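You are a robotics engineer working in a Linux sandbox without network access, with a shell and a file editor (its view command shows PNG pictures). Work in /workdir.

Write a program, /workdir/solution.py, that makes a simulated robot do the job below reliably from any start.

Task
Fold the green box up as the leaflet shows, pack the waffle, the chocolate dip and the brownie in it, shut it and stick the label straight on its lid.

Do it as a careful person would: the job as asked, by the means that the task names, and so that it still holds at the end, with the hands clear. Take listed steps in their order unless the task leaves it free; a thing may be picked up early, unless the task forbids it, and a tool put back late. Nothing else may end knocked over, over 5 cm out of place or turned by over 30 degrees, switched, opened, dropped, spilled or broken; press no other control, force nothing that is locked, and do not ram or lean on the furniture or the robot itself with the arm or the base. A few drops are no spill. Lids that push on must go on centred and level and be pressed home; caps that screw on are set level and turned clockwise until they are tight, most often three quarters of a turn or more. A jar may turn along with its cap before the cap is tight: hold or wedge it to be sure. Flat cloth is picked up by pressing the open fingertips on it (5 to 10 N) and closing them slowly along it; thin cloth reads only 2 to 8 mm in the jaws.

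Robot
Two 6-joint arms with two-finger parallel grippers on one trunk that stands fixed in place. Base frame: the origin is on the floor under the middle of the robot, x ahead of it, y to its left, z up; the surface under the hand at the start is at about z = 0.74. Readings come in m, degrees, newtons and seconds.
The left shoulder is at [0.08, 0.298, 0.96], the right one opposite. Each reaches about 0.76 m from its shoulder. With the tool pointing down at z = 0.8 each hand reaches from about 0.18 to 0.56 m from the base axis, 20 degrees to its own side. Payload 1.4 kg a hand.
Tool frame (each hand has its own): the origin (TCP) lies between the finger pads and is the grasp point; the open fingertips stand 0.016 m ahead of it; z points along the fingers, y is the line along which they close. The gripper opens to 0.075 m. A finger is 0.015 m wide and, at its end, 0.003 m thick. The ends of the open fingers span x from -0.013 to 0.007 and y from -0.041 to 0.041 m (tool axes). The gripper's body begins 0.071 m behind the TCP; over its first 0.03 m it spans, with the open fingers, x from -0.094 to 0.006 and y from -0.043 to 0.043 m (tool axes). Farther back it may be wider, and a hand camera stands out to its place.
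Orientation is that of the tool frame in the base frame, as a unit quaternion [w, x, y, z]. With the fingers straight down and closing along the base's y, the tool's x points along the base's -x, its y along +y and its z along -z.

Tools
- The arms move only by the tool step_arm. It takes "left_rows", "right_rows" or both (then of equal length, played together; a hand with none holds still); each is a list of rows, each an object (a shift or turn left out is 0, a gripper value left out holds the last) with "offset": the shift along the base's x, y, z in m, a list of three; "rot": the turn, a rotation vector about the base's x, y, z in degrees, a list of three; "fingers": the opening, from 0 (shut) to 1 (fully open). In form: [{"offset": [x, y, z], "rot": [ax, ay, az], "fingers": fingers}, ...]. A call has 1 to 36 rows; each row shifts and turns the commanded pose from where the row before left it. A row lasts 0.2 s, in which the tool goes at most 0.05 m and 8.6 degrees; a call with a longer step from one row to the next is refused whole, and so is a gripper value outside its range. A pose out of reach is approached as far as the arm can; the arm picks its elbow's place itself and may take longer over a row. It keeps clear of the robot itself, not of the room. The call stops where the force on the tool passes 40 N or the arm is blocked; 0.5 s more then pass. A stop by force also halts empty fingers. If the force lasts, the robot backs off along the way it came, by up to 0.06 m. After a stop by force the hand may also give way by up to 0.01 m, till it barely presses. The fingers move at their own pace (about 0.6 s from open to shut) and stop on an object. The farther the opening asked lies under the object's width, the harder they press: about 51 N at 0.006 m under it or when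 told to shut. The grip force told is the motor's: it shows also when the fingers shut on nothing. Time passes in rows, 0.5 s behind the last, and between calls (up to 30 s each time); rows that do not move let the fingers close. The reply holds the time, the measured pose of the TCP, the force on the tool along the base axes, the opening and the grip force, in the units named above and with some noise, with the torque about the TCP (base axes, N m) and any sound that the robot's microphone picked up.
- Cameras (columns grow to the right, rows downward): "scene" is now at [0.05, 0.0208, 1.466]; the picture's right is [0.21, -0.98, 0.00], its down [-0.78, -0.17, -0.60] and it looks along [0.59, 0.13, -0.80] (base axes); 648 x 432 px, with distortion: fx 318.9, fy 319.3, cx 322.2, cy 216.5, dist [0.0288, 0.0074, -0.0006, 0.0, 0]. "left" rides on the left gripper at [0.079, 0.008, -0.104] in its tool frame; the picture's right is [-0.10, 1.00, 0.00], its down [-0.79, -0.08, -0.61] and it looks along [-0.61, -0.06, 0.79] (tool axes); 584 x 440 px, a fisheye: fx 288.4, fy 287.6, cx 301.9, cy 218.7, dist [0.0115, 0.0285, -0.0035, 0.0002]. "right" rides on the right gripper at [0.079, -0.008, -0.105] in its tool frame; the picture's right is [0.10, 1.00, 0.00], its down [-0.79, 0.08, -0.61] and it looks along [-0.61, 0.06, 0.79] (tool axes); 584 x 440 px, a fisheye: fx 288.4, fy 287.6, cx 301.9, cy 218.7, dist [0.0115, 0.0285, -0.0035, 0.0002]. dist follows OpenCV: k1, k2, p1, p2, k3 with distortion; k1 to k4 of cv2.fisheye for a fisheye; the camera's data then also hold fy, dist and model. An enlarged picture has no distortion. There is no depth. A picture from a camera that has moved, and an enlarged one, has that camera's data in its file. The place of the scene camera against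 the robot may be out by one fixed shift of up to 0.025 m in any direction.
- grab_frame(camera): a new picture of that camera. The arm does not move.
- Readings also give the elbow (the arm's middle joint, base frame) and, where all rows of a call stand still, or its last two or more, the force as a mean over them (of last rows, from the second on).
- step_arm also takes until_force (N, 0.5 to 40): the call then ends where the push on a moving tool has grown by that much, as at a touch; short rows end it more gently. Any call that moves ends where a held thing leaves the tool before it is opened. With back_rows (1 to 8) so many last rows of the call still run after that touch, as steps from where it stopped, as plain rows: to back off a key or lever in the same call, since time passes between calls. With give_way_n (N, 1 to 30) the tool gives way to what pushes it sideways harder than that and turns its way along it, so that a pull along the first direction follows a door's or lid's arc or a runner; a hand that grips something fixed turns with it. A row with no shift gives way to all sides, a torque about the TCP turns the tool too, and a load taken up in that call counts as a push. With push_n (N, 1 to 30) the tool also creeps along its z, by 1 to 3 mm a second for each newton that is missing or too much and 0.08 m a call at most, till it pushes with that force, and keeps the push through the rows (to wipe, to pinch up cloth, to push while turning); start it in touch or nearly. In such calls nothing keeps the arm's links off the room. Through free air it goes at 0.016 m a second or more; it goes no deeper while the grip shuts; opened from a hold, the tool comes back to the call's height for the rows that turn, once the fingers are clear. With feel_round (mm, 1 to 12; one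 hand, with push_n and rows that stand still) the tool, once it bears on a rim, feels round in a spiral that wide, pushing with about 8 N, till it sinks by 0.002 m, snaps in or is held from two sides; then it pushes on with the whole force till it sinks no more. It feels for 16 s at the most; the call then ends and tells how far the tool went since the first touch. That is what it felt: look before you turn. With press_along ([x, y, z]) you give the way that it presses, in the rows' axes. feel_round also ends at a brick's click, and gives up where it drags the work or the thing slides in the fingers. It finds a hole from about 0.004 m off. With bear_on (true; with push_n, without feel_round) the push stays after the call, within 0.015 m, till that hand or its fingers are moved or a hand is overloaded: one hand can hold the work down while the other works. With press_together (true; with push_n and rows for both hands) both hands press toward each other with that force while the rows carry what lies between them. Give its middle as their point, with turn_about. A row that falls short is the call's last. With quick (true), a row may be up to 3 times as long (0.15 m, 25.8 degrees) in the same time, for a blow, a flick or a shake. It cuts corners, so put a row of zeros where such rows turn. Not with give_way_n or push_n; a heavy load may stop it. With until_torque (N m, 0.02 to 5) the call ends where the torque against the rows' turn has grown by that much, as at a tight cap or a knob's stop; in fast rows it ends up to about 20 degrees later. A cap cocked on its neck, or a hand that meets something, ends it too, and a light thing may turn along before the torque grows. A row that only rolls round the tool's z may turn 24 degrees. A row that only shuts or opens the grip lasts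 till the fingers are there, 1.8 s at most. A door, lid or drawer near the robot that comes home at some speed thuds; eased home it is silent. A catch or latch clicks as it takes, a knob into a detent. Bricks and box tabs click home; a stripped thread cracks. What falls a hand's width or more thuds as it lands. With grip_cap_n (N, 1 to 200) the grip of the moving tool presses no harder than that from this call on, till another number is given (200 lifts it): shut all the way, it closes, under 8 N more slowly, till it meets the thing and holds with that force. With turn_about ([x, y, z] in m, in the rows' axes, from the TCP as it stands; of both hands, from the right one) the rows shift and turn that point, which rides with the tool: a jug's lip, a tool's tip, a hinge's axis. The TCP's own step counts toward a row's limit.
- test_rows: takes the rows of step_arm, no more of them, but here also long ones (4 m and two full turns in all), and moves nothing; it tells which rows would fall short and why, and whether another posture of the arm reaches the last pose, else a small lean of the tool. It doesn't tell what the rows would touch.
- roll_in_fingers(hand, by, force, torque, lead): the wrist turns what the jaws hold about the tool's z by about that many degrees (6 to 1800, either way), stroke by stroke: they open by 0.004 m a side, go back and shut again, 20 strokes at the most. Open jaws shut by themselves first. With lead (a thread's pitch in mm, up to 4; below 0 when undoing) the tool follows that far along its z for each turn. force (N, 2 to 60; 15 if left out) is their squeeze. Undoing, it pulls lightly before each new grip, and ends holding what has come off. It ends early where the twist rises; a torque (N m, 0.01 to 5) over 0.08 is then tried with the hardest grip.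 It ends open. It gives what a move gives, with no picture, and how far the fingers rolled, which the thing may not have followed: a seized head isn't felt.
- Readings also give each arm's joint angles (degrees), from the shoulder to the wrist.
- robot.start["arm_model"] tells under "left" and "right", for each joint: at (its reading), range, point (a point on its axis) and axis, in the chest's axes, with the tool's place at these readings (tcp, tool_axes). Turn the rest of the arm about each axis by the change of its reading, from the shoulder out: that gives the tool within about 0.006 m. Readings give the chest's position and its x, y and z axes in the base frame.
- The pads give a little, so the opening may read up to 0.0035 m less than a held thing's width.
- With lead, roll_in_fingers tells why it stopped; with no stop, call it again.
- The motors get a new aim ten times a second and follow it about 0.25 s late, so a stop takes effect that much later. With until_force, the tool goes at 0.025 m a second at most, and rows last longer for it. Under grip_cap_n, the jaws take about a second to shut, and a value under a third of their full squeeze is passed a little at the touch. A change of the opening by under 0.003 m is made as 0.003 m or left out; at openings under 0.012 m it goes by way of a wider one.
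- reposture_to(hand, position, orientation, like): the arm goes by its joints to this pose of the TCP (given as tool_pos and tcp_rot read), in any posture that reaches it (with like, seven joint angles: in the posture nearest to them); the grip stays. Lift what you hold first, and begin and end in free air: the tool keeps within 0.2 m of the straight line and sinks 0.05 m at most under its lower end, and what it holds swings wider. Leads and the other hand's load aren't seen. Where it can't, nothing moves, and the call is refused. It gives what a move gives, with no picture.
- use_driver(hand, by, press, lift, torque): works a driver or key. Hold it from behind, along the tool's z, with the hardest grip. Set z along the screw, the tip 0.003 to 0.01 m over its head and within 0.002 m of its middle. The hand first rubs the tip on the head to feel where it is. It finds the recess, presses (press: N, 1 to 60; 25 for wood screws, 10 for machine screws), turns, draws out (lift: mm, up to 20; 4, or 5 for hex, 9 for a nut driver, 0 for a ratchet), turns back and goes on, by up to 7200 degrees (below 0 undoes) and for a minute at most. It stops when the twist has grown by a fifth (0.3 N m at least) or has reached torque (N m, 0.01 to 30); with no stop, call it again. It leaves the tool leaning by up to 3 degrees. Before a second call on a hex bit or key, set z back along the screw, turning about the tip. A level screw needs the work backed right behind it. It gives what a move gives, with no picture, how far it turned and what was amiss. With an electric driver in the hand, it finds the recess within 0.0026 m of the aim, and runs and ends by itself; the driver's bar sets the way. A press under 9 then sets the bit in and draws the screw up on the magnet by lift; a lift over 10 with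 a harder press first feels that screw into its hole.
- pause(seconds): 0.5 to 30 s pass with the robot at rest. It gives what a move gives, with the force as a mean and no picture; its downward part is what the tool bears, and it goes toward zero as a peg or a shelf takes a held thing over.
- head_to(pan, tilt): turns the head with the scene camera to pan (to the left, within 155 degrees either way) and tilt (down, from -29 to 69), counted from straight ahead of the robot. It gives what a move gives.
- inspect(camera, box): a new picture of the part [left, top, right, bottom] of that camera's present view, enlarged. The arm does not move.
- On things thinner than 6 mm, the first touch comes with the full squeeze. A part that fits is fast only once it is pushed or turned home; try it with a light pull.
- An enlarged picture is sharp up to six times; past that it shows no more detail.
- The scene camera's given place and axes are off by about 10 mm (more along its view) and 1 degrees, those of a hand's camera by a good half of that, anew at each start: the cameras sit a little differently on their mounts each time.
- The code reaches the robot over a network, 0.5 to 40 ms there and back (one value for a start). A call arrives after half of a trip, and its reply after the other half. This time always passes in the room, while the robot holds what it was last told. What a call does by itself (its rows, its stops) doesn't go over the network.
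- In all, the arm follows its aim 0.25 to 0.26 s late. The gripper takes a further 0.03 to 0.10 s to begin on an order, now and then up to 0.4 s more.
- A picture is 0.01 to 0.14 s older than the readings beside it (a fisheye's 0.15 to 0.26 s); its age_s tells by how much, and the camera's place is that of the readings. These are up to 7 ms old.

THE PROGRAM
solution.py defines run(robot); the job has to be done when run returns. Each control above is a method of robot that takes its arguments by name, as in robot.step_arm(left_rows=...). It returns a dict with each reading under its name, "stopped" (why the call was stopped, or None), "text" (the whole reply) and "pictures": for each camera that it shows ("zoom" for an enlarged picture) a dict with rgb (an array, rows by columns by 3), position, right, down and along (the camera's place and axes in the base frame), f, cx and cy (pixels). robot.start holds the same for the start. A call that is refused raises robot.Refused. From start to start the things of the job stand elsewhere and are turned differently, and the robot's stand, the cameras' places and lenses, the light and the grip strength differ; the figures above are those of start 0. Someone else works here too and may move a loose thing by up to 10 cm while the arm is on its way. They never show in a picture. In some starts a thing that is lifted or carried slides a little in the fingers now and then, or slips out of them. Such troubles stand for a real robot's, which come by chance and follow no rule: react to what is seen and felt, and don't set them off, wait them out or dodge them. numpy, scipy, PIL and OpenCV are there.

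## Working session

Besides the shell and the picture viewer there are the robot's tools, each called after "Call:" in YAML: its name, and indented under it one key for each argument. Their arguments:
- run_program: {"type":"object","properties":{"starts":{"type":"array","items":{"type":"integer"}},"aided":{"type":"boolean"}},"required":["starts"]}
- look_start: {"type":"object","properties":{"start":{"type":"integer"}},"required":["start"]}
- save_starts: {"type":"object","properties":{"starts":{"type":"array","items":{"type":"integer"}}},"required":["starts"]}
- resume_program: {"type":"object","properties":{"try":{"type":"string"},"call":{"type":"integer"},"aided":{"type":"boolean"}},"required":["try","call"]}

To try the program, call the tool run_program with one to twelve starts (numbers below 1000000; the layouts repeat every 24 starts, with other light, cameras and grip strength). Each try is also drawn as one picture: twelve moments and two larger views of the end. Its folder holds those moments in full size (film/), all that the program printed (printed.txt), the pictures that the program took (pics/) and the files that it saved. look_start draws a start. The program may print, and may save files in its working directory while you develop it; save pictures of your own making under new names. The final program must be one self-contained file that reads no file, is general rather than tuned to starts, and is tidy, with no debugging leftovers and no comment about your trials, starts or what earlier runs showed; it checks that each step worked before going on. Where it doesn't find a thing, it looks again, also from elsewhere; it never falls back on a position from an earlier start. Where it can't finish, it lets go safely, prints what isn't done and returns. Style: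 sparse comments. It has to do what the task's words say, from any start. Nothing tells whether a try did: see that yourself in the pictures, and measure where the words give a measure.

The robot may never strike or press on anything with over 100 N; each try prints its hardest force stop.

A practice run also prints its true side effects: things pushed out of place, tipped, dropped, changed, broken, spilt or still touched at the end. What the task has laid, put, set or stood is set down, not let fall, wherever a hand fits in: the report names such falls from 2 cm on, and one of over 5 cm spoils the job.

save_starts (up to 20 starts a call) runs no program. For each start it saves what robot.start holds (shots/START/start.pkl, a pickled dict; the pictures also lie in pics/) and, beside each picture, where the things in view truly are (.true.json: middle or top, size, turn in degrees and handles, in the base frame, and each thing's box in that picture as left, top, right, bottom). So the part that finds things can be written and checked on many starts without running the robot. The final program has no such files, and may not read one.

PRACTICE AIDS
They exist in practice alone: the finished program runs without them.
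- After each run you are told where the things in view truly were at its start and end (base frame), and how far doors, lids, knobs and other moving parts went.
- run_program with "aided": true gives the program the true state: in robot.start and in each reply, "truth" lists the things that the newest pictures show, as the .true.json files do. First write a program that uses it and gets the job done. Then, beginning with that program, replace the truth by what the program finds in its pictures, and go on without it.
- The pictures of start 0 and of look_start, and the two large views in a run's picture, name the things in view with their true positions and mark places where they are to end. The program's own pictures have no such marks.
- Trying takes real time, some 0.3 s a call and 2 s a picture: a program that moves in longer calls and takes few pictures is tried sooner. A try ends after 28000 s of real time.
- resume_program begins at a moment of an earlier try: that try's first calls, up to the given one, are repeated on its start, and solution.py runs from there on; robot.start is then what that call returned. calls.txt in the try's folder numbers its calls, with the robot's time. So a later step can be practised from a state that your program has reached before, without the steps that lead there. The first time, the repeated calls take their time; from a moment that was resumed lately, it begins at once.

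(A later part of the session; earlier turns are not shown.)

```bash
cd /workdir && cat src/35_see.py src/52_watch.py
```

```text
# ---------------------------------------------------------------- seeing the box

def owner_map():
    """Which panel each square millimetre of the blank belongs to."""
    owners = np.full((640, 640), -1, np.int16)
    for k, (_, _, _, outline) in enumerate(PANELS.values()):
        cv2.fillPoly(owners, [np.round((outline[:, :2] * 1000 + 320) * 8).astype(np.int32)], k, shift=3)
    return owners


OWNERS = owner_map()
EDGE_BESIDE = OWNERS[tuple(np.round((EDGE_POINT + 0.002 * EDGE_OUT)[:, 1::-1] * 1000 + 320).astype(int).T)]

# How far inside the card's edge the green ends, in pixels: where the brown cut shows, and elsewhere.
INSET = 0.45, -0.3
SWING = {"fron": (0, 120), "fear": (-80, 132), "bear": (0, 132), "back": (0, 94), "lid": (-20, 92), "tuck": (0, 140),
         "wing": (-8, 132), "oute": (0, 96), "topL": (0, 100), "topR": (0, 100), "inne": (0, 112)}


def ridge_points(view, gx, gy, where, least):
    """Places, to a fraction of a pixel, and directions of the steepest slopes."""
    strength = np.hypot(gx, gy)
    y, x = np.nonzero(where & (strength > least))
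    p, n, here = np.c_[x, y].astype(float), np.c_[gx[y, x], gy[y, x]] / strength[y, x, None], strength[y, x]
    before, after = view.sample(strength, p - n), view.sample(strength, p + n)
    p = p + n * (0.5 * (before - after) / np.minimum(before - 2 * here + after, -1e-9))[:, None]
    return np.c_[p, n][(here >= before) & (here > after)]


def slopes(layer):
    return cv2.Sobel(layer, cv2.CV_32F, 1, 0) / 8, cv2.Sobel(layer, cv2.CV_32F, 0, 1) / 8


def balls_mask(view, centres, radii):
    mask = np.zeros(view.light.shape, np.uint8)
    depth = (centres - view.T[:3, 3]) @ view.T[:3, 2]
    for p, r in zip(view.project(centres[depth > 0.1]), (radii / depth)[depth > 0.1] * view.f[0]):
        cv2.circle(mask, tuple(int(v) for v in np.clip(p, -9999, 9999)), int(r), 1, -1)
    return mask


class Sighting:
    """Fits the box's place and its creases' angles to one picture; `hidden` marks where other things may cover it."""

    SPACE = np.array([1, 1, 6, 6])

    def __init__(self, view, hidden):
        self.view = view
        green = (view.greenness > 0.13).astype(np.uint8)
        covered = cv2.morphologyEx(hidden & (1 - green), cv2.MORPH_OPEN, square(7))
        self.free = 1 - cv2.dilate(covered, square(5))
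        deep = cv2.erode(green, square(5))
        shades = ridge_points(view, *slopes(np.log(view.light + 8)), deep > 0, 0.055)
        self.points = np.r_[ridge_points(view, *slopes(-np.clip(view.greenness, 0.03, 0.22)), self.free > deep, 0.022), shades, shades * [1, 1, -1, -1]]
        self.tree = cKDTree(self.points * self.SPACE)
        self.some = self.points[np.round(self.points[:, :2]).astype(int)[np.arange(len(self.points)), np.abs(self.points[:, 2:]).argmin(1)] % 3 == 0]
        self.evidence = (2.0 * cv2.morphologyEx(green, cv2.MORPH_CLOSE, square(5)) - 1).astype(np.float32)
        self.evidence = cv2.resize(self.evidence * (1 - covered), None, fx=0.5, fy=0.5, interpolation=cv2.INTER_AREA)

    def outline(self, B, angles, only=slice(None)):
        """The panels' poses, the camera's place in each, and points round the faces that are turned to it."""
        poses = np.array(list(panel_poses(B, angles).values()))
        eye = np.einsum("kji,kj->ki", poses[:, :3, :3], self.view.T[:3, 3] - poses[:, :3, 3])
        owner = EDGE_OWNER[only]
        local = EDGE_POINT[only] - np.outer(eye[owner, 2] < 0, [0, 0, CARD])
        return poses, eye, np.einsum("nij,nj->ni", poses[owner, :3, :3], local) + poses[owner, :3, 3]

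    def silhouette(self, poses):
        mask = np.zeros(self.evidence.shape, np.uint8)
        corners = self.view.project(np.concatenate([apply(T, panel[3]) for T, panel in zip(poses, PANELS.values())]))
        for polygon in np.split(np.clip(corners * 4 - 2, -9999, 9999).astype(np.int32), np.cumsum([len(p[3]) for p in PANELS.values()])[:-1]):
            cv2.fillPoly(mask, [polygon], 1, shift=3)
        return mask

    def edges(self, B, angles):
        """The box's edges that should show: their numbers, pixels with outward directions, and lengths; also the panels' poses."""
        poses, eye, P = self.outline(B, angles)
        i = np.nonzero(EDGE_CUT | (np.sum(poses[EDGE_OWNER, :3, 2] * poses[EDGE_BESIDE, :3, 2], 1) < 0.85))[0]
        local = (P[i] - poses[:, None, :3, 3]) @ poses[:, :3, :3] + [0, 0, CARD / 2]
        k, j = np.nonzero((local[..., 2] * eye[:, None, 2] < 0) & (np.abs(local[..., 2]) > CARD))
        A, C = local[k, j], eye[k]
        x, y = np.clip((A + (C - A) * (A[:, 2:] / (A[:, 2:] - C[:, 2:])))[:, :2] * 1000 + 320.5, 0, 639).astype(int).T
        i = np.delete(i, j[OWNERS[y, x] == k])
        sight = eye[EDGE_OWNER[i]] - EDGE_POINT[i]
        striped = EDGE_CUT[i] & (np.sum(sight * EDGE_OUT[i], 1) > 0)
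        out = EDGE_OUT[i] - np.outer(np.sign(sight[:, 2]) * striped, [0, 0, 1])
        p, along, out = self.view.project(P[i] + 0.001 * np.einsum("nij,cnj->cni", poses[EDGE_OWNER[i], :3, :3], [0 * out, EDGE_ALONG[i], out]))
        n = (along - p)[:, ::-1] * [-1, 1]
        length = np.linalg.norm(n, axis=1) + 1e-9
        n *= (np.sign(np.sum(n * (out - p), 1)) / length)[:, None]
        x, y = np.clip(p + 0.5, 0, self.view.size - 1).astype(int).T
        ok = self.view.within(p) & (self.free[y, x] > 0)
        return i[ok], np.c_[p - n * np.where(striped, *INSET)[:, None], n][ok], length[ok], poses

    def score(self, B, angles, blur):
        """How much of the picture's edges and green this shape explains, less what it would show and isn't there."""
        i, model, length, poses = self.edges(B, angles)
        if len(i) < 10:
            return -1e4
        missing = 1 - np.exp(-0.5 * (self.tree.query(model * self.SPACE, distance_upper_bound=4 * blur)[0] / (blur + 0.7)) ** 2)
        d, k = cKDTree(model * self.SPACE).query(self.some * self.SPACE, distance_upper_bound=3.5 + 2 * blur)
        seen, k = self.some[np.isfinite(d)], k[np.isfinite(d)]
        explained = np.exp(-0.5 * (np.sum((seen - model[k])[:, :2] * model[k, 2:], 1) / blur) ** 2)
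        return (3 * explained.sum() - 5 * (missing * length) @ np.where(EDGE_CUT[i], 0.6, 0.15)
                + 0.5 * cv2.sumElems(self.evidence * self.silhouette(poses))[0])

    def locate(self, B, angles, reach=40, turns=range(-18, 19, 3)):
        """The box's rough place, by its green alone."""
        best, padded = (-np.inf, B), np.pad(self.evidence, reach)
        for turn in turns:
            turned = slid(B, [0, 0, np.radians(turn)])
            match = cv2.matchTemplate(padded, self.silhouette(panel_poses(turned, angles).values()).astype(np.float32), cv2.TM_CCORR)
            _, most, _, spot = cv2.minMaxLoc(match)
            middle = self.view.project(B[:3, 3])
            a, b = self.view.on_plane([middle, middle + 2 * (np.array(spot) - reach)], TABLE)
            best = max(best, (most - abs(turn), shifted(turned, b - a)), key=lambda b: b[0])
        return best[1]

    def refine(self, B, angles, loose, reaches):
        """Draws the model's edges onto the picture's; `loose` tells for each crease by how much it may be off."""
        names, given = list(loose), np.array([angles[name] for name in loose])
        x, spread = np.zeros(3 + len(names)), np.r_[20, 20, 10, list(loose.values())]

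        def shape(x):
            return slid(B, x[:3] * [0.001, 0.001, np.pi / 180]), {**angles, **dict(zip(names, given + x[3:]))}

        for reach in reaches:
            i, model, length, _ = self.edges(*shape(x))
            d, k = self.tree.query(model * self.SPACE, distance_upper_bound=reach + 1.5)
            ok = np.isfinite(d)
            i, model, length = i[ok], model[ok], length[ok]
            error = np.sum((self.points[k[ok]] - model)[:, :2] * model[:, 2:], 1)
            now, *moved = (self.view.project(self.outline(*shape(x + dx), i)[2]) for dx in np.r_[[0 * x], 0.02 * np.eye(len(x))])
            J = np.clip(np.sum((moved - now) * model[:, 2:], -1).T / 0.02, -12, 12)
            weight = 0.3 * length * np.where(EDGE_CUT[i], 1, 0.5) / (1 + (2.5 * error / reach) ** 2)
            x += np.linalg.solve(J.T * weight @ J + np.diag(spread ** -2.0), J.T * weight @ error - x / spread ** 2)
        return shape(x)

    def search(self, B, angles, names, loose, trust=12):
        """The best angles for these creases, out of their whole swing; the present ones have a lead of `trust`."""
        steps = {1: [2 if names[0] == "back" else 4], 2: [6, 10], 3: [8, 14, 22]}[len(names)]
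        tries = np.array([[angles[name] for name in names], *product(*(np.arange(*SWING[name[:4]], step) for name, step in zip(names, steps)))])
        scores = np.array([self.score(B, {**angles, **dict(zip(names, row))}, 1.5 + len(names)) for row in tries])
        found = []
        for k in range(4):
            row = tries[scores.argmax() if k else 0]
            scores[(np.abs(tries - row) <= np.multiply(steps, 1.6 if k else 0.5)).all(1)] = -np.inf
            shape = self.refine(B, {**angles, **dict(zip(names, row))}, {name: 25 if name in names else loose[name] for name in loose}, (6, 4, 2.5))
            found.append((self.score(*shape, 1.2) + trust * (k == 0), shape))
        return max(found, key=lambda f: f[0])[1]

    def doubt(self, B, angles):
        """For each panel, the length of its cut edges that show in the picture and of those that fail to."""
        i, model, length, _ = self.edges(B, angles)
        there = self.tree.query(model * self.SPACE)[0] < 3
        return {name: [5 * length[EDGE_CUT[i] & (EDGE_OWNER[i] == k) & (there == t)].sum() for t in (True, False)] for k, name in enumerate(PANELS)}

    def follow(self, B, angles, groups, locked):
        """The shape nearest to this one. The creases in `groups` have been worked on; other bent ones may have given a little."""
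        bent = " ".join(groups) + " lid" * int(angles["back"] > 45)
        loose = {name: 3.0 for name in CREASES if name not in locked and (abs(angles[name]) > 6 or name in bent)}
        B, angles = self.refine(B, angles, {}, (8, 5, 3))
        for names in groups:
            B, angles = self.search(B, angles, names.split(), loose)
        B, angles = self.refine(B, angles, loose, (4, 2.5))
        for name in CREASES:
            there, missing = self.doubt(B, angles)[name]
            if name not in locked and not name.startswith(("top", "inner")) and missing > 15 + 0.4 * there:
                loose[name] = 3.0
                B, angles = self.search(B, angles, [name], loose, 40)
        return self.refine(B, angles, {name: 2.0 if name.startswith(("top", "inner")) else 6.0 for name in loose}, (2.5, 2))

    def fit(self, B, angles, groups, locked):
        """The box's place and angles, and the length of its edges that then show and that fail to."""
        best = self.follow(B, angles, groups, locked)
        changes = [{}] + [{names.split()[0]: w, "rocked": False} for names in groups[:1] for w in (25.0, 55.0, 88.0)]
        if not locked & {"outerL", "outerR"} and (angles["back"] > 6 or "back" in groups):
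            changes.insert(1, {"back": 28.0 if "back" in groups else angles["back"], "rocked": not angles.get("rocked")})
        for guess in ({**angles, **change} for change in changes):
            there, missing = np.sum(list(self.doubt(*best).values()), 0)
            if missing > 0.15 * there:
                best = max(best, self.follow(self.locate(B, guess), guess, groups, locked), key=lambda shape: self.score(*shape, 1.2))
        return *best, *np.sum(list(self.doubt(*best).values()), 0)
# ---------------------------------------------------------------- keeping track of things

MOVES_WITH = {"front": ["front", "fearL", "fearR"], "outerL": ["outerL topL"], "outerR": ["outerR topR"], "lid": ["lid tuck"]}


class Watcher(Cell):
    def hidden(self, view):
        """Where the arms, or food in the box, may cover the box in a scene picture."""
        centres, radii = [], []
        for arm in self.arms:
            T, P = arm.T, arm.chain.frames(arm.q)[1]
            centres += [apply(T, np.r_[HULL[:, :3], np.linspace(mm(0, 0, -135), mm(75, 0, -112), 5)]),
                        np.linspace(P[4], P[3], 3), np.linspace(P[3], P[2], 9), np.linspace(P[2], P[1], 9)]
            radii += [HULL[:, 3] + 0.012, [0.022] * 5, [0.075] * 3, [0.06] * 18]
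        mask = balls_mask(view, np.concatenate(centres), np.concatenate(radii))
        if "front" in self.locked:
            cv2.fillConvexPoly(mask, cv2.convexHull(view.project(apply(self.B, mm(*product((-92, 92), (-45, 52), (10, 66))))).astype(np.int32)), 1)
        return mask

    def sight(self, groups):
        """Fits the box to an enlarged picture of it; False if too little of it shows where it should."""
        room = apply(self.B, mm(*product((-200, 200), (-160,), (0,)), *product((-190, 190), (130,), (156,))))
        view = self.zoom(np.r_[box_points(self.B, self.angles), room], 8)
        B, angles, there, missing = Sighting(view, self.hidden(view)).fit(self.B, self.angles, groups, self.locked | self.flat)
        self.trace_sight(view, groups, B, angles, there, missing)
        if there > 40 + 1.5 * missing:
            self.B, self.angles = B, angles
            return True
        return False

    def look(self, *creases):
        """Finds the box's place and shape anew, after these creases have been worked on."""
        groups = [group for name in creases for group in MOVES_WITH.get(name, [name])]
        self.flat -= {*" ".join(groups).split()}
        self.unseen = ()
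        if self.sight(groups):
            return
        for _ in range(2):
            view, before = self.scene(), self.B
            self.B = Sighting(view, self.hidden(view)).locate(self.B, self.angles, 45, range(-60, 61, 5))
            if self.sight(groups):
                return
            self.B = before
            self.park([arm for arm in self.arms if not arm.load.any()])
        self.unseen = creases
        raise Trouble("the box can't be made out")

    def get_bearings(self):
        self.calibrate()
        B = self.B
        self.look()
        if gap(B, self.B)[0] < 0.006:
            self.correct_scene(B @ inv(self.B))
            self.B = B
        self.table_front = table_edge(self.wide, 0, np.arange(0.45, 0.15, -0.003), np.arange(-0.4, 0.5, 0.01))
        self.table_left = table_edge(self.wide, 1, np.arange(0.45, 0.8, 0.003), np.arange(0.4, 0.75, 0.01))
        note("table", self.table_front, self.table_left)

    def on_table(self, P):
        return (P[..., 0] > self.table_front) & (P[..., 0] < 0.9) & (P[..., 1] < self.table_left) & (P[..., 1] > -0.58)

    def views(self):
        """Scene pictures: the usual one first, then, if more are asked for, with the head turned."""
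        yield self.scene()
        try:
            for pan in (25, -25):
                self.robot.head_to(pan=pan, tilt=HEAD_TILT - 5)
                yield self.scene()
        finally:
            self.robot.head_to(pan=self.pan, tilt=HEAD_TILT)

    def survey(self):
        """Finds the box, the label on its feeder, and the food outside the box; hidden food keeps its last place."""
        def outside(P):
            return self.on_table(P) & ((distance(self.B, mm(206, 123), P) > 0.01) | ("front" not in self.locked))

        self.look()
        food, label = {}, None
        for view in self.views():
            food = {**find_food(view, outside), **food}
            label = find_label(view, self.on_table) if label is None else label
            if label is not None and {*food, *self.packed} == {*FOOD}:
                break
        self.food = {name: F for name, F in self.food.items() if name not in self.packed} | food
        self.packed -= {*food}
        self.trace_survey(view, label)
        if label is None:
            raise Trouble("the label is not to be seen on its feeder")
        self.label, self.feeder = label, label @ inv(LABEL_ON_FEEDER)

    def own_fingers(self, arm, view):
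        mask = np.zeros(view.light.shape, np.uint8)
        for s in (-1, 1):
            pixels = view.project(apply(arm.T, (FINGER + [0, arm.width / 2, 0]) * [1, s, 1]))
            cv2.fillConvexPoly(mask, cv2.convexHull(pixels.astype(np.int32)), 1)
        return cv2.dilate(mask, square(13))

    def as_reached(self, name, F):
        """Where the left arm finds food that the scene camera sees at F; far out, the two may differ by centimetres."""
        seen, found = self.misses.get(name, (F, F))
        return found @ inv(seen) @ F if gap(F, seen)[0] < 0.008 else F

    def look_closely(self, name):
        """Where the left hand's camera sees this food; None unless that is about where it was expected."""
        view, seen = self.hand_view(self.left), self.food[name]
        expected = self.as_reached(name, seen)
        step, F = MARKS[name].fit(view, food_layer(view, name), expected, self.own_fingers(self.left, view))
        self.trace_close(view, name, step, F)
        F = raised(F, TABLE - F[2, 3])
        if step < 0.35 or gap(F, seen)[0] > 0.04:
            del self.food[name]
            return None
        self.misses[name] = seen, F
        return F if gap(F, expected)[0] < 0.016 else None

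    def look_at_label(self, arm):
        view = self.hand_view(arm)
        step, F = MARKS["label"].fit(view, paper_layer(view, self.label[:3, 3]), self.label, self.own_fingers(arm, view))
        self.trace_close(view, "label", step, F)
        if step < 0.33 or gap(F, self.label)[0] > 0.025:
            return False
        self.label = F
        return True

    def look_at_top(self):
        return self.zoom(apply(self.B, mm(*product((-130, 130), (-80, 80), (0, 70)))))

    def filled(self):
        """The area of the open box's floor that shows covered."""
        view = self.look_at_top()
        pixels = view.project(apply(self.B, patch(mm(176, 76), 0.002) + mm(0, 12, 17)))
        area = 0.176 * 0.076 * np.mean(view.sample(view.greenness, pixels) < 0.08)
        self.trace_top(view, area * 1e4)
        return area

    def label_on_lid(self):
        view, mark = self.look_at_top(), MARKS["label"]
        layer = between(view.greenness, 0.2, 0.08)
        match, F = find_shape(view, layer, self.B[2, 3] + LID_TOP, mark.patches, yaw_of(self.B) + np.arange(-90, 90, 5),
                              lambda P: distance(self.B, mm(150, 80), P) < 0)
        if match > 0.45:
            self.label = mark.fit(view, layer, raised(F, CARD + LID_TOP))[1]
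        self.trace_top(view, match)
        return match > 0.45
```

```bash
cd /workdir && cat src/75_label.py && cat exp/eye.py exp/dev.py && cat build.sh final.sh
```

```text
# ---------------------------------------------------------------- the label

STICK_AT = pose([0.02, 0, LID_TOP])
FINGER_BACKS = np.array([(x, s * (3 + b / 4), 16 - b) for s in (-1, 1) for b in range(0, 88, 6) for x in (7, -1 - 0.9 * b)]
                        + [(x, s * 43, z) for s in (-1, 1) for x in range(-94, 7, 20) for z in (-71, -101)]) / 1000
# The robot keeps its arms farther apart than their shapes ask for, except at the fingertips.
HULL_BERTH = np.r_[np.where(HULL[:, 2] > -0.03, -0.012, 0.014), [0.014] * 6]


def nip(style, v, z):
    """Jaws across the label's faces: tilted about its width by one angle, and turned in that plane by the other."""
    tilt, turn, side = style
    along = rx(-tilt) @ rz(turn) @ [0, 1, 0]
    return tool(mm(turn / 6, v, z), along, side * np.cross(rx(-tilt)[:, 2], along))


def laying_height(style):
    """How near the lid the fingertips can come before another part of the hand meets the box, in mm."""
    P = apply(STICK_AT @ nip(style, -26, 0), FINGER_BACKS)
    over = (np.abs(P[:, 0]) < 0.11) & (np.abs(P[:, 1]) < 0.068)
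    return max(20, 1000 * (LID_TOP - P[over, 2].min()) + 4)


def fits_feeder(style):
    """Whether the open jaws come to the label with one finger over it and one under it, clear of the feeder."""
    for back in (0, 10, 20, 30):
        T = nip(style, -33, 2) @ pose(mm(0, 0, -back))
        for s in (-1, 1):
            P = apply(T, (FINGER + [0, 0.021, 0]) * [1, s, 1])
            if (((distance(np.eye(4), LABEL + 0.004, P) < 0) & (np.sign(s * T[2, 1]) * P[:, 2] < 0.003)).any()
                    or ((distance(inv(LABEL_ON_FEEDER), FEEDER + 0.008, P) < 0) & (P[:, 2] < 0.005)).any()):
                return False
    return True


class Labeller(Shutter):
    def label_plans(self, B):
        """A rating, an arm, its pinch at the feeder, the like pinch on a box at B, and the other hand's poses; the best first."""
        box, pinnings = cKDTree(box_points(B, SHUT)), {arm: self.pinnings(self.other(arm), B) for arm in self.arms}

        def taking(arm, style):
            T = self.label @ nip(style, -33, 2)
            least = 12 if fits_feeder(style) else -1000
            for T in (T, T @ pose(mm(0, 0, -30)), self.label @ nip(style, -10, 75)):
                if least > -4:
                    q, ease = arm.comfort(T)
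                    least = min(least, ease, 1000 * arm.room(q, box).min() - 14)
            return least - 0.4 * abs(style[0] - 35) if least > -4 else -1000

        def laying(arm, style):
            low, least, joints = laying_height(style), 12, []
            for place in ((-12, 70), (-26, low), (-62, low + 6)):
                q, ease = arm.comfort(B @ STICK_AT @ nip(style, *place))
                least, joints = min(least, ease), joints + [q]
                if least < -4:
                    return -1000, []
            spare, pins = self.pinning(arm, joints[1:], pinnings[arm])
            return least + min(spare, 5) - 0.6 * low - 0.7 * abs(style[0] - 38), pins

        plans = []
        for arm, turn, side in product(self.arms, range(-75, 76, 15), (1, -1)):
            ease, take = max((taking(arm, style), style) for tilt in (20, 30, 40, 50, 60) for style in [(tilt, turn, side)])
            if ease > -500:
                rating, pins, lay = max(((*laying(arm, style), style) for tilt in (35, 42, 50, 60) for style in [(tilt, turn, side)]),
                                        key=lambda r: r[0])
                plans.append((rating + ease, arm, take, lay, pins))
        return [plan for plan in sorted(plans, key=lambda plan: -plan[0]) if plan[0] > -500]

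    def nudge(self, arm):
        """Turns the shut box by some 12 degrees, with a push on this arm's end of its front wall."""
        def tip(v):
            return self.at((arm.side * 80, v, 32), (-arm.side * 0.2, tan(25), -1), (arm.side, 0, 0))

        self.approach(arm, tip(-84), 0.0, tolerance=0.003)
        self.go({arm: tip(-36)}, step=0.005, loads={arm: self.force(0, 1.5, 0)})
        self.go({arm: [tip(-60), raised(tip(-70), 0.07)]}, step=0.012, loads={arm: np.zeros(3)})

    def peel_label(self, arm, style):
        ready = nip(style, -33, 2) @ pose(mm(0, 0, -30))
        up = np.clip(0.09 - (ready @ arm.mount)[2, 3], 0.01, 0.11)
        self.approach(arm, raised(self.label @ ready, up), 0.56, clear=0.12, tolerance=None)
        if not self.look_at_label(arm) and self.attempt % 2 == 0:
            raise Trouble("the label is not where it was seen")
        self.go({arm: self.label @ ready}, step=0.012, tolerance=0.003)
        self.go({arm: self.label @ nip(style, -33, 2)}, step=0.006, tolerance=0.001)
        if np.linalg.norm(arm.lag) > 0.006:
            raise Stopped("the jaws don't get to the label")
        self.grip(arm, 0.0, grip_cap_n=20)
        self.go({arm: [self.label @ nip(style, v, z) for v, z in ((-31, 12), (-26, 25), (-18, 45), (-10, 75))]}, step=0.006)
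        if self.look_at_label(arm):
            raise Trouble("the label has stayed on the feeder")

    def pinnings(self, arm, B):
        """Poses in which this arm's fingertips can press on the label's far half, with its hull there and just above."""
        poses = [B @ STICK_AT @ tool(mm(arm.side * 6, 29, 0), (-arm.side * out, ahead, -1), camera) for out in (0.3, 0.6, 0.9, 1.3)
                 for ahead in (-0.6, -0.3, 0, 0.3) for camera in ((0, -1, 0), (arm.side, -1, 0), (arm.side, 0, 0), (-arm.side, -1, 0))]
        return [(T, [arm.hull(q), arm.hull(arm.solve(raised(T, 0.04), q)[0])]) for T in poses for q, ease in [arm.comfort(T)] if ease > 4]

    def pinning(self, arm, joints, choices):
        """The pinnings that stay farthest from the arm that lays the label, and the best one's room to spare (mm)."""
        hulls = [arm.hull(q) for q in joints]

        def spare(others):
            return 1000 * min((np.linalg.norm(a[:, None] - b, axis=-1) - (ra + HULL_BERTH)[:, None] - rb - HULL_BERTH).min()
                              for a, ra in hulls for b, rb in others)

        rated = sorted(((spare(others), T) for T, others in choices), key=lambda c: 10 * c[1][2, 2] - min(c[0], 15))
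        return rated[0][0] if rated else -1000, [T for _, T in rated[:24:2]]

    def lay_label(self, arm, style, pins):
        """Touches the far end down and unrolls the label; the other hand pins it while the fingers are drawn off its glue."""
        low, F, other = laying_height(style), self.B @ STICK_AT, self.other(arm)
        free = 0.078 * np.array(polar(style[0] + 5, 1000))

        def tip(z):
            return F @ nip(style, np.interp(z, [10, free[1] - 10, free[1]], [-33, 38 - free[0], 45 - free[0]]), z)

        self.approach(arm, tip(free[1] + 12), None, clear=0.12, tolerance=0.001)
        self.trace("over", arm)
        self.go({arm: [tip(z) for z in np.linspace(free[1], low, 6)]}, step=0.004, tolerance=0.001)
        self.trace("laid", arm)
        off = F @ nip(style, -62, low + 6)
        allowed = (T for T in pins if self.allowed(
            [(other, raised(T, up), (0, 0, 0)) for up in (0.05, 0.02)] + [(other, shifted(T, self.force(0, -0.004, 0)), (0, 0, -8))]
            + [(arm, blend(tip(low), off, k), (0, 0, 0)) for k in (0, 0.5, 1)]))
        for T in islice(chain(allowed, pins), 3):
            note("pin", [P is T for P in pins].index(True))
            if self.trying(self.press_on, other, T):
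                break
        self.trace("pinned", other)
        self.play({arm: [raised(tip(low), 0.003)] * 3}, 0.13, grip_cap_n=200)
        self.go({arm: off}, step=0.004)
        self.trace("off", arm)
        self.let_go(other, 0.025)
        self.go({other: shifted(other.goal, self.force(other.side * 0.08, 0, 0.02))})

    def press_on(self, arm, T):
        self.approach(arm, raised(T, 0.004), 0.0, clear=LID_TOP + 0.03, tolerance=None)
        self.go({arm: T}, step=0.004, loads={arm: [0, 0, -3]})
        self.bear({arm: [0, 0, -7]}, 3)
        if np.linalg.norm(arm.lag) > 0.015:
            raise Stopped("the fingertips don't get to the label")

    def rub_label(self, arm):
        for u, v in ((0, 30), (0, 0), (-15, -33), (15, -33)):
            self.press_on(arm, self.label @ tool(mm(u, v, 0), (-0.3, 0.15, -1), (0, -1, 0)))
            self.let_go(arm, 0.025)
STEPS='get_bearings survey choose_place arrange fold_left fold_right lock_sides turn_for_packing pack_food fold_wings shut_lid stick_label'.split()
TALL=[[-200,-160,0],[200,-160,0],[-190,130,260],[190,130,260]]
def things_line():
    return ' '.join('%s%s,%.0f,t%s'%(k[0],np.round(np.array(t['centre'])*1000).astype(int).tolist(),t['yaw'],t['tilt']) for k,t in Dev.truth.items() if k in ('waffle','brownie','chocolate dip','label'))
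def record(j,view,tag,**more):
    Dev.k=getattr(Dev,'k',0)+1
    d=dict(tag=tag,rgb=cv2.imencode('.png',view.rgb)[1],view={k:getattr(view,k) for k in ('T','f','c','model','dist','size')},B=j.B,angles=dict(j.angles),truth=Dev.truth,known=dict(Dev.known),call=Dev.n,toff=getattr(j,'toff',np.eye(4)),arms=[(a.T,a.width,a.chain.frames(a.q)[1]) for a in j.arms],before=(j.B,dict(j.angles)),locked=set(j.locked),**more)
    pickle.dump(d,open('v%03d_%03d.pkl'%(Dev.n,Dev.k),'wb'))
def mmxy(F): return np.round(F[:2,3]*1000).astype(int).tolist()
class Aided(Job):
    def trace(j,tag='',arm=None):
        note(tag,things_line() if tag.split(' ')[0] in 'gripped set touch pulled over laid off pinned'.split() or tag=='pushed' else truth_line(),arm_line(j,[arm]) if arm else '')
    def trace_route(j,arm,n,spare,rooms):
        if n or spare<0: note('route',arm.hand,'via',n,'spare %.0f'%(spare*1000),'least %.0f'%(rooms.min()*1000))
    def mark(j,name): ckpt(j,name)
    def trace_sight(j,view,groups,B,A,there,missing):
        err=''
        if 'green box' in Dev.truth:
            if not hasattr(j,'toff'): j.toff=j.B@inv(true_B()); note('toff',j.toff[:3,3]*1000,'%.1f'%wrap(yaw_of(j.B)-yaw_of(true_B())))
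            Bt=j.toff@true_B(); e=np.r_[(B[:2,3]-Bt[:2,3])*1000,wrap(yaw_of(B)-yaw_of(Bt))]
            if np.abs(e).max()>2.2: err='ERR%s'%np.round(e).astype(int).tolist()
        T={n:Dev.truth[k]['now'] for k,n in NAMES.items() if k in Dev.truth}; S={n:SHORT[k] for k,n in NAMES.items()}
        shown=['%s=%.0f'%(S[n],A[n])+('/%.0f'%T[n] if n in T and (abs(T[n]-A[n])>3 or n in ' '.join(groups)) else '')+'!'*int(n in T and abs(T[n]-A[n])>9) for n in CREASES if n not in j.locked and (abs(A[n])>2 or abs(T.get(n,0))>9)]
        note('look',','.join(groups),mmxy(B),'%.0f'%yaw_of(B),err,*shown,'ROCKED'*bool(A.get('rocked')),'%.0f/%.0f'%(there,missing),'' if there>40+1.5*missing else 'BAD')
        record(j,view,'look',groups=groups,after=(B,A))
    def off(j,k,F):
        if k not in Dev.truth or not hasattr(j,'toff'): return ''
        t=Dev.truth[k]; G=j.toff@pose(t['centre'],rz(t['yaw']))
        return 'e%.0f/%.0f'%(1000*np.linalg.norm(G[:2,3]-F[:2,3]),wrap(2*(yaw_of(G)-yaw_of(F)))/2*(k[0]!='c'))
    def trace_survey(j,view,label):
        note('survey',*['%s%s,%.0f %s'%(k[0],mmxy(F),yaw_of(F),j.off(k,F)) for k,F in {**j.food,**({} if label is None else {'label':label})}.items()],'packed',*[n[0] for n in j.packed])
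        record(j,view,'survey')
    def trace_close(j,view,name,step,F):
        G=j.label if name=='label' else j.as_reached(name,j.food[name])
        note('close',name,'%.2f'%step,np.round((F[:3,3]-G[:3,3])*1000),'%.1f'%wrap(yaw_of(F)-yaw_of(G))); record(j,view,'close '+name,guess=G)
    def trace_top(j,view,x):
        note('top %.2f'%x,things_line()); record(j,view,'top')
def experiment(j):
    j.attempt=0
    try:
        for name in STEPS[STEPS.index(globals().get('FROM','get_bearings')):STEPS.index(globals().get('TO','stick_label'))+1]:
            note('==',name,'cpu %.0f'%time.process_time()); j.persist(getattr(j,name)); ckpt(j,name)
        note('DONE')
    except Trouble as e: note('GAVE UP',e)
    if j.B is not None: snap(j,'end',TALL,arms=[]); note('things',things_line())
import pickle, base64, os, traceback, time, zlib
np.set_printoptions(linewidth=200, suppress=True, precision=1)
LOG = open('log.txt', 'w')
def note(*a):
    print('[%d]' % Dev.n, *[np.round(x, 2) if isinstance(x, (float, np.floating, np.ndarray)) else x for x in a], file=LOG, flush=True)
def moved(r):
    new={t['name'].replace('green box ', ''): t for t in r.get('truth',[])}
    return ' '.join('%s=%.0f'%(SHORT[k],t['now']) for k,t in new.items() if k in SHORT and k in Dev.truth and abs(t['now']-Dev.truth[k]['now'])>0.7)
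class Dev:
    n = 0
    moves = []
    job = None
    truth = {}
    known = {}
    def __init__(self, robot): self.r = robot; self.start = robot.start; self.Refused = robot.Refused
    def __getattr__(self, name):
        def call(**k):
            Dev.n += 1
            r = getattr(self.r, name)(**k)
            if r.get('stopped'): note('STOPPED', r['stopped'])
            extra = [l for l in r['text'].splitlines() if not l.startswith(('t:', 'left_', 'right_', 'chest', 'head pan', 'left joints', 'right joints', 'stops so far', 'stopped in'))]
            if name == 'step_arm' and extra: note('TEXT', *[re.sub(r' hand out of reach.*?\(row (\d+): (the arm would )?', r' r\1 ', e).replace(' degrees)', '').replace('short by ', '') for e in extra])
            if name == 'step_arm' and Dev.job is not None:
                for a in Dev.job.arms:
                    if a.hand + '_rows' in k: Dev.moves.append((a.hand, a.told.copy(), read_pose(r, a.hand), read_joints(r, a.hand), r[a.hand + '_wrist_force'], r[a.hand + '_ft_torque'], a.aim.copy(), a.way.copy(), Dev.n, a.goal.copy(), a.strain.copy(), r[a.hand + '_grip_width'], moved(r) + ' oF%.0f' % np.linalg.norm(r[Dev.job.other(a).hand + '_wrist_force'])))
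            if 'truth' in r: Dev.truth = {t['name'].replace('green box ', ''): t for t in r['truth']}; Dev.known.update({k: dict(t, call=Dev.n) for k, t in Dev.truth.items()})
            return r
        return call
def ckpt(job, name):
    r = job.robot; job.robot = None; job.reply = None
    w = job.wide; keep = {k: w.__dict__.pop(k) for k in ('rgb', 'light', 'green', 'greenness', 'warmth', 'yellowness') if k in w.__dict__}
    d = dict(job.__dict__); d['arms'] = [dict(a.__dict__, chain=a.chain.__dict__) for a in job.arms]; d.pop('left'); d.pop('right'); d['wide'] = dict(w.__dict__)
    pickle.dump((Dev.n, d), open('ck_%s.pkl' % name, 'wb')); job.robot = r; w.__dict__.update(keep)
    note('CKPT', name, 'call', Dev.n)
def restore(cls, robot, blob):
    Dev.n, d = pickle.loads(blob)
    job = cls.__new__(cls); job.__dict__.update(d); job.robot = robot; job.clicks = 0
    def mk(c, dd):
        o = c.__new__(c); o.__dict__.update(dd); return o
    job.arms = [mk(Arm, dict(dict(load=np.zeros(3), strain=np.zeros(6), contact=TIP, cargo=np.zeros((0, 3))), **dict(a, chain=mk(Chain, a['chain'])))) for a in d['arms']]; job.left, job.right = job.arms; job.wide = mk(View, d['wide'])
    return job
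SHORT = {'front wall': 'F', 'back wall': 'B', 'lid': 'lid', 'tuck flap': 'tuck'}
for s_ in ('left', 'right'):
    for a_, b_ in (('front ear', 'fe'), ('back ear', 'be'), ('outer wall', 'o'), ('wall top', 't'), ('inner wall', 'i'), ('lid wing', 'w')): SHORT[s_ + ' ' + a_] = b_ + s_[0].upper()
SHOW = []
def truth_line():
    t = Dev.truth
    if 'green box' not in t: return ''
    b = t['green box']
    return 'box %s %.0f tilt %s | ' % (b['centre'], b['yaw'], b['tilt']) + ' '.join('%s=%.0f' % (SHORT[k], t[k]['now']) for k in SHORT if k in t and abs(t[k]['now'])>0.5 and (SHORT[k] in SHOW or not SHOW))
def arm_line(job, arms=None):
    return ' '.join('%s tip %s err %s F %s g%.1f w%.0f' % (a.hand[0], np.round(apply(inv(job.B) @ a.T, TIP) * 1000, 1), np.round(job.B[:3, :3].T @ (apply(a.T, TIP) - apply(a.goal, TIP)) * 1000, 1), np.round(job.B[:3, :3].T @ a.force), a.squeeze, a.width * 1000) for a in (job.arms if arms is None else arms))
SNAPS = []
def snap(job, name, pts=None, cam=None, arms=None):
    if cam: v = job.hand_view(cam)
    else: v = job.zoom(apply(job.B, (np.array([[-200, -130, 0], [200, -130, 0], [-200, 150, 150], [200, 150, 150]]) if pts is None else np.array(pts)) / 1000))
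    im = cv2.resize(v.rgb[:, :, ::-1], (648, 436)); im = (255 * (im / 255.) ** 0.7).astype(np.uint8)
    cv2.putText(im, name, (5, 20), 0, 0.7, (0, 255, 255), 2); SNAPS.append(im)
    note(name, truth_line(), arm_line(job, arms))
    return v
def sheet():
    for k in range(0, len(SNAPS), 9):
        ims = SNAPS[k:k + 9]; ims = ims + [np.zeros_like(ims[0])] * (-len(ims) % 3)
        g = np.vstack([np.hstack(ims[i:i + 3]) for i in range(0, len(ims), 3)])
        cv2.imwrite('sheet%d.jpg' % (k // 9), cv2.resize(g, None, fx=0.8, fy=0.8, interpolation=cv2.INTER_AREA))
def run(robot):
    robot = Dev(robot); cls = globals().get('Aided', Job)
    try:
        job = restore(cls, robot, zlib.decompress(base64.b64decode(CK))) if 'CK' in globals() else cls(robot)
        Dev.job = job
        experiment(job)
    except Exception:
        note(traceback.format_exc())
    try: ckpt(job, 'end')
    except Exception: pass
    sheet(); pickle.dump(Dev.moves, open('moves.pkl', 'wb'))
def closeup(job, arm, name, point, half=22):
    v = View(job.robot.start['pictures'][arm.hand]) if False else None
    if not hasattr(job, 'fish'):
        w = job.hand_view(arm); job.fish = dict(f=w.f, c=w.c, model=w.model, dist=w.dist)
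    w = View.__new__(View); w.__dict__.update(job.fish)
    p = w.project(np.array([point]), arm.mount)[0]
    r = job.robot.inspect(camera=arm.hand, box=[int(p[0] - half * 1.5), int(p[1] - half), int(p[0] + half * 1.5), int(p[1] + half)])
    im = cv2.resize(np.asarray(r['pictures']['zoom']['rgb'])[:, :, ::-1], (648, 436)); im = (255 * (im / 255.) ** 0.6).astype(np.uint8)
    cv2.putText(im, name, (5, 20), 0, 0.7, (0, 255, 255), 2); SNAPS.append(im)
NAMES = {'front wall': 'front', 'back wall': 'back', 'lid': 'lid', 'tuck flap': 'tuck'}
for s_, c_ in (('left', 'L'), ('right', 'R')):
    for a_, b_ in (('front ear', 'fear'), ('back ear', 'bear'), ('outer wall', 'outer'), ('wall top', 'top'), ('inner wall', 'inner'), ('lid wing', 'wing')): NAMES[s_ + ' ' + a_] = b_ + c_
def true_B():
    t = Dev.truth; b = t['green box']
    P, Q = [(0, 0)], [b['centre'][:2]]
    for k, p in (('front wall', (0, -61.6)), ('back wall', (0, 61.6)), ('left outer wall', (-103.3, 0)), ('right outer wall', (103.3, 0))):
        if k in t: P.append(p); Q.append(t[k]['pivot'][:2])
    P, Q = np.array(P) / 1000, np.array(Q)
    f = least_squares(lambda x: np.r_[((P @ rz(x[2])[:2, :2].T + x[:2] - Q) * 1000).ravel(), wrap(x[2] - b['yaw'])], [*b['centre'][:2], b['yaw']]).x
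    return pose([f[0], f[1], TABLE + CARD], rz(f[2]))
def tlook(j, tag='', arms=None, pic=None):
    """dev: pose and angles from the truth"""
    if pic is None: j.scene()
    else: snap(j, tag, pic, arms=arms or [])
    if not hasattr(j, 'toff'): j.toff = j.B @ inv(true_B()); note('toff', j.toff[:3, 3] * 1000)
    if 'green box' in Dev.truth: j.B = j.toff @ true_B()
    for k, n in NAMES.items():
        if k in Dev.truth: j.angles[n] = Dev.truth[k]['now']
    if pic is None: note(tag, truth_line(), arm_line(j, arms) if arms else '')
#!/bin/bash
# ./build.sh exp/x.py [checkpoint.pkl]
cd /workdir; (for f in src/*.py exp/dev.py $1; do cat $f; echo; echo; done
if [ -n "$2" ]; then python3 -c "
import base64,zlib,pickle,sys
b=open('$2','rb').read(); print('CK=%r'%base64.b64encode(zlib.compress(b)).decode()); print('resume at call',pickle.loads(b)[0],file=sys.stderr)"; fi) > solution.py; python3 -m py_compile solution.py && echo built
#!/bin/bash
# final.sh [out] : the program without any logging
cd /workdir; python3 - "${1:-solution.py}" <<'P'
import glob,re,sys
text='\n\n\n'.join(open(f).read().strip('\n') for f in sorted(glob.glob('src/*.py')))+'\n'
out=[l for l in text.split('\n') if not re.match(r'\s*(if [^:]*: )?(self\.trace\w*\(|self\.mark\(|note\()',l)]
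open(sys.argv[1],'w').write('\n'.join(out))
P
python3 -m py_compile ${1:-solution.py} && python3 tmp/chk.py ${1:-solution.py} x
```

```bash
cd /workdir && cat tmp/d1.py tmp/t6.py tmp/t8.py tmp/dr.py tmp/roll.py tmp/off.py tmp/ed.py; cp -r src src_bak_088
```

```text
# draw recorded closed-loop looks: d1.py N RUN:call ...
NOMAIN=1
exec(open('/workdir/tmp/x1.py').read())
ims=[]
for a in sys.argv[2:]:
    v,d=getview(vfile(a)); j=Replay(); j.B,j.angles=d['before']; j.locked=d['locked']; j.arms=[StubArm(*x) for x in d['arms']]
    s=Sighting(v,j.hidden(v)); B,A=d['after']
    if os.environ.get('REDO'):
        t=time.time(); B,A,th,mi=s.fit(j.B,j.angles,d['groups'],j.locked); print(a,'%.1fs'%(time.time()-t),{n:round(w) for n,w in A.items() if abs(w)>2},round(th),round(mi))
    ims.append(draw(v,s,B,A,a))
tile(ims,int(sys.argv[1]),900,680)
import glob,re
for d in sorted(glob.glob('runs/08[678]_start*')):
    L=open(d+'/log.txt').read().split('\n')
    for k,l in enumerate(L):
        if ' swung ' in l and 'tuck=' in l and int(re.search(r'tuck=(-?\d+)',l)[1])>70:
            g=lambda key,s,dflt=0: int(m[1]) if (m:=re.search(r'[ |]'+key+r'=(-?\d+)',s)) else dflt
            tip=[float(x) for x in re.search(r'tip \[([^\]]*)\]',l)[1].split()]
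            look=next((x for x in L[k::-1] if ' look ' in x),'')
            rest=[x for x in L[k+1:k+12] if ' handed ' in x or ' clasped [' in x]
            out=''
            for x in rest[:5]:
                t=[float(y) for y in re.search(r'tip \[([^\]]*)\]',x)[1].split()]
                out+=' | %d/%d v%.0f z%.0f'%(g('lid',x),g('tuck',x),t[1],t[2])
            print(d[5:8],d[14:],'x%s'%re.search(r'\[(\d+), ',look)[1],'lid',g('lid',l),'tuck',g('tuck',l),'est %.0f'%((24.6-tip[1])/119.4*57.3),'seen',g('lid',look),out)
import glob,re,math
for d in sorted(glob.glob('runs/08[678]_start*')):
    L=open(d+'/log.txt').read().split('\n')
    for k,l in enumerate(L):
        if '] lid 15 ' in l:
            g=lambda key,s,dflt=0: int(m[1]) if (m:=re.search(r'[ |]'+key+r'=(-?\d+)',s)) else dflt
            bx=lambda s:[float(x)*1000 for x in re.search(r'box \[([^\]]*)\]',s)[1].split(',')]+[int(re.search(r'box \[[^\]]*\] (-?\d+)',s)[1])]
            b0=bx(next(x for x in L[k::-1] if ' swung ' in x))
            out=''
            for x in L[k:k+10]:
                if not re.search(r'\] (lid|roll) \d',x): continue
                a,t=g('lid',x),g('tuck',x); b=bx(x)
                v=61.6-119.4*math.sin(math.radians(a))-62*math.sin(math.radians(a+t)); z=68+119.4*math.cos(math.radians(a))+62*math.cos(math.radians(a+t))
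                out+=' %d/%d'%(a,t)+(' (v%.0f z%.0f dx%+.0f %+d)'%(v,z,b[0]-b0[0],b[3]-b0[3]) if re.search(r'lid (15|45|64) ',x) else '')
            print(d[5:8],d[14:].rjust(3),out)
exec(open('/workdir/tmp/off.py').read())
import sys
d='runs/'+sys.argv[1]; j=load(d+'/ck_end.pkl'); M=pickle.load(open(d+'/moves.pkl','rb'))
for k,m in enumerate(M):
    hand,told,P,q,F,tq,aim,way,n,goal,strain=m[:11]
    if not int(sys.argv[2])<=n<=int(sys.argv[3]) or hand[0]!=sys.argv[4]: continue
    a=j.left if hand=='left' else j.right
    nxt=next((x[1] for x in M[k+1:] if x[0]==hand),told)
    qq=a.chain.ik(P,q)[0]; qt=a.chain.ik(nxt,aim)[0]
    print(n,'cmd',np.degrees(qt).round(0).astype(int).tolist(),'cmd-q',np.degrees(qt-qq).round(1).tolist(),'load',np.degrees((SOFTNESS+SAG)*strain).round(1).tolist(),'F',np.round(F).astype(int).tolist(),'w%.0f'%(1000*m[11]))
print(np.degrees(a.chain.low),np.degrees(a.chain.high))
import re,glob,sys
for d in sorted(sum([glob.glob('runs/%s*'%r) for r in sys.argv[1:]],[])):
    L=[l for l in open(d+'/log.txt',errors='ignore') if re.match(r'\[\d+\] (roll|shut|down|leaned|palm) ',l)]
    for i,l in enumerate(L):
        if ' shut ' not in l: continue
        c='R' if ' r tip' in l else 'L'
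        def f(l):
            g=lambda k:(re.search(r' %s%s=(-?\d+)'%(k,c),l) or [0,'?'])[1]
            t=re.search(r'tip \[([^]]*)\]',l)[1].split()
            return '%s/%s/%s z%.0f w%s'%(g('o'),g('t'),g('i'),float(t[2]),l.split('w')[-1].strip())
        rest=[]
        for m in L[i+1:]:
            if ' roll ' in m: break
            rest.append(m)
        print(d[5:],c,' | '.join(f(x) for x in L[i-3:i+1]),'->',*( [f(rest[0]),'clicks',rest[-1].split()[2]] if rest else []))
# offline helpers: exec(open('tmp/off.py').read())
import glob, pickle, os, sys
os.chdir('/workdir/tmp')
for f in sorted(glob.glob('/workdir/src/*.py')) + ['/workdir/exp/dev.py', '/workdir/exp/aid.py']: exec(open(f).read())
os.chdir('/workdir')
def load(p): return restore(Aided, None, open(p, 'rb').read())
def boxpts(x0, x1, y0, y1, z0, z1, d=8):
    g = np.stack(np.meshgrid(*[np.linspace(a, b, max(2, int((b - a) / d) + 1)) for a, b in ((x0, x1), (y0, y1), (z0, z1))]), -1).reshape(-1, 3)
    return g[np.any((g == g.min(0)) | (g == g.max(0)), 1)]
def hand_parts(h):
    parts = {}
    for s, n in ((-1, 'f-'), (1, 'f+')):
        P = []
        for z in np.arange(16, -72, -3.0):
            b = 16 - z; x0 = -1 - b * 0.9; t = 3 + 0.25 * b
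            for x in np.linspace(x0, 7, int((7 - x0) / 4) + 2):
                P += [(x, s * h, z), (x, s * min(h + t, max(43, h + 3.5)), z)]
        parts[n] = np.array(P)
    parts['body'] = np.r_[boxpts(-94, 6, -43, 43, -101, -71), boxpts(-78, -8, -35, 35, -200, -101)]
    parts['cam'] = np.r_[boxpts(66, 94, -22, 22, -120, -92, 6), np.linspace([0, 0, -135], [75, 0, -112], 14)]
    return {k: v / 1000 for k, v in parts.items()}
def seg_dist(P, a, b):
    t = np.clip((P - a) @ (b - a) / max((b - a) @ (b - a), 1e-12), 0, 1); return np.linalg.norm(P - a - t[:, None] * (b - a), axis=1)
def panel_dist(P, T, outline):
    Q = apply(inv(T), P); z = np.abs(Q[:, 2] + CARD / 2)
    e = np.min([seg_dist(Q[:, :2], a[:2], b[:2]) for a, b in zip(outline, np.roll(outline, -1, 0))], 0)
    return np.hypot(z, np.where(inside(outline, Q), 0, e)) - CARD / 2
def clearance(T, h, B, angles, limit=12, skip=()):
    out = []; poses = panel_poses(B, angles)
    for n, P in hand_parts(h).items():
        P = apply(T, P); d = (P[:, 2].min() - TABLE) * 1000
        if d < limit: out.append('%s/table %.0f' % (n, d))
        for k, (_, _, _, o) in PANELS.items():
            if k in skip or apply(poses[k], o)[:, 2].max() < TABLE + 0.004: continue
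            d = panel_dist(P, poses[k], o).min() * 1000
            if d < limit: out.append('%s/%s %.0f' % (n, k, d))
    return ', '.join(out)
def reach(arm, T, q=None):
    q, miss = arm.solve(T, arm.aim if q is None else q)
    m = np.degrees(np.minimum(q - arm.chain.low, arm.chain.high - q))
    return q, ('OK ' if miss < 0.001 else 'MISS%.0f ' % (miss * 1000)) + 'j%d:%.0f' % (m[3:].argmin() + 4, m[3:].min())
def draw(B, angles, hands, size=300, scale=0.75, centre=(0, 20, 90)):
    ims = []
    for ax in (np.array([[1, 0, 0], [0, 0, -1]]), np.array([[0, 1, 0], [0, 0, -1]]), np.array([[1, 0, 0], [0, -1, 0]])):
        im = np.full((size, int(size * 1.4), 3), 255, np.uint8)
        px = lambda P: np.round((apply(inv(B), P) * 1000 - centre) @ ax.T * scale + [size * 0.7, size / 2]).astype(np.int32)
        for k, T in panel_poses(B, angles).items(): cv2.polylines(im, [px(apply(T, PANELS[k][3]))], True, (0, 140, 0))
        for c, (T, h) in zip(((200, 0, 0), (0, 0, 200)), hands):
            for n, P in hand_parts(h).items(): cv2.polylines(im, [cv2.convexHull(px(apply(T, P)))], True, c)
        ims.append(im)
    return np.hstack(ims)
HP=np.array([(0,0,0),(3,38,12),(3,-38,12),(-45,0,-86),(-85,35,-86),(-85,-35,-86),(0,35,-86),(0,-35,-86),(79,0,-104),(-44,0,-140),(40,0,-120)])/1000
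GRP=np.array([0,1,1,2,3,3,4,4,5,6,7,8,9,10])
def spheres(arm,q):
    T,P,A=arm.chain.frames(q); return np.r_[apply(T,HP),P[[3,4]],[(P[3]*3+P[2])/4]]
def body_gap(arm,q):
    S=spheres(arm,q)*1000; r=np.array([-58,-54,1,-31,-33,-39,-35,-53,-25,-19,-5])[GRP]
    f=lambda dx,dz: np.where((dx>0)|(dz>0),np.hypot(np.maximum(dx,0),np.maximum(dz,0)),np.maximum(dx,dz))
    return (np.minimum(f(S[:,0]-224,S[:,2]-911),f(np.hypot(S[:,0]-65,np.abs(S[:,1])-300)-118,S[:,2]-1064))-r).min()
def arms_gap(L,ql,R,qr):
    r=np.array([17,5,15,16,8,14,31,10,34,46,51])[GRP]
    return (np.linalg.norm(spheres(L,ql)[:,None]-spheres(R,qr)[None],axis=-1)*1000-r[:,None]-r[None]).min()
def reach(arm, T, q=None):
    q, miss = arm.solve(T, arm.aim if q is None else q)
    m = np.degrees(np.minimum(q - arm.chain.low, arm.chain.high - q)); b = body_gap(arm, q)
    return q, ('OK ' if miss < 0.001 else 'MISS%.0f ' % (miss * 1000)) + 'j%d:%.0f' % (m[1:].argmin() + 2, m[1:].min()) + (' BODY%.0f' % b if b < 40 else '')
def overhang(T,h,P,normal):
    "how far the finger (z<65) sticks out along `normal` (box frame) beyond its tip"
    Q=apply(inv(P)@T,np.r_[hand_parts(h)['f-'],hand_parts(h)['f+']])*1000; d=Q@normal
    return d[(Q[:,2]>45)&(Q[:,2]<63)].max()-d[Q[:,2]<Q[:,2].min()+6].max()
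def sub(f,a,b,n=1):
    f='/workdir/src/'+f if '/' not in f else f
    s=open(f).read(); assert s.count(a)>=1,(f,a); assert n==0 or s.count(a)==1,('many',f,a); open(f,'w').write(s.replace(a,b))
def between_(f,a,b,new):
    f='/workdir/src/'+f if '/' not in f else f
    s=open(f).read(); i=s.index(a); k=s.index(b,i+len(a)) if b else len(s); open(f,'w').write(s[:i]+new+s[k:])
```

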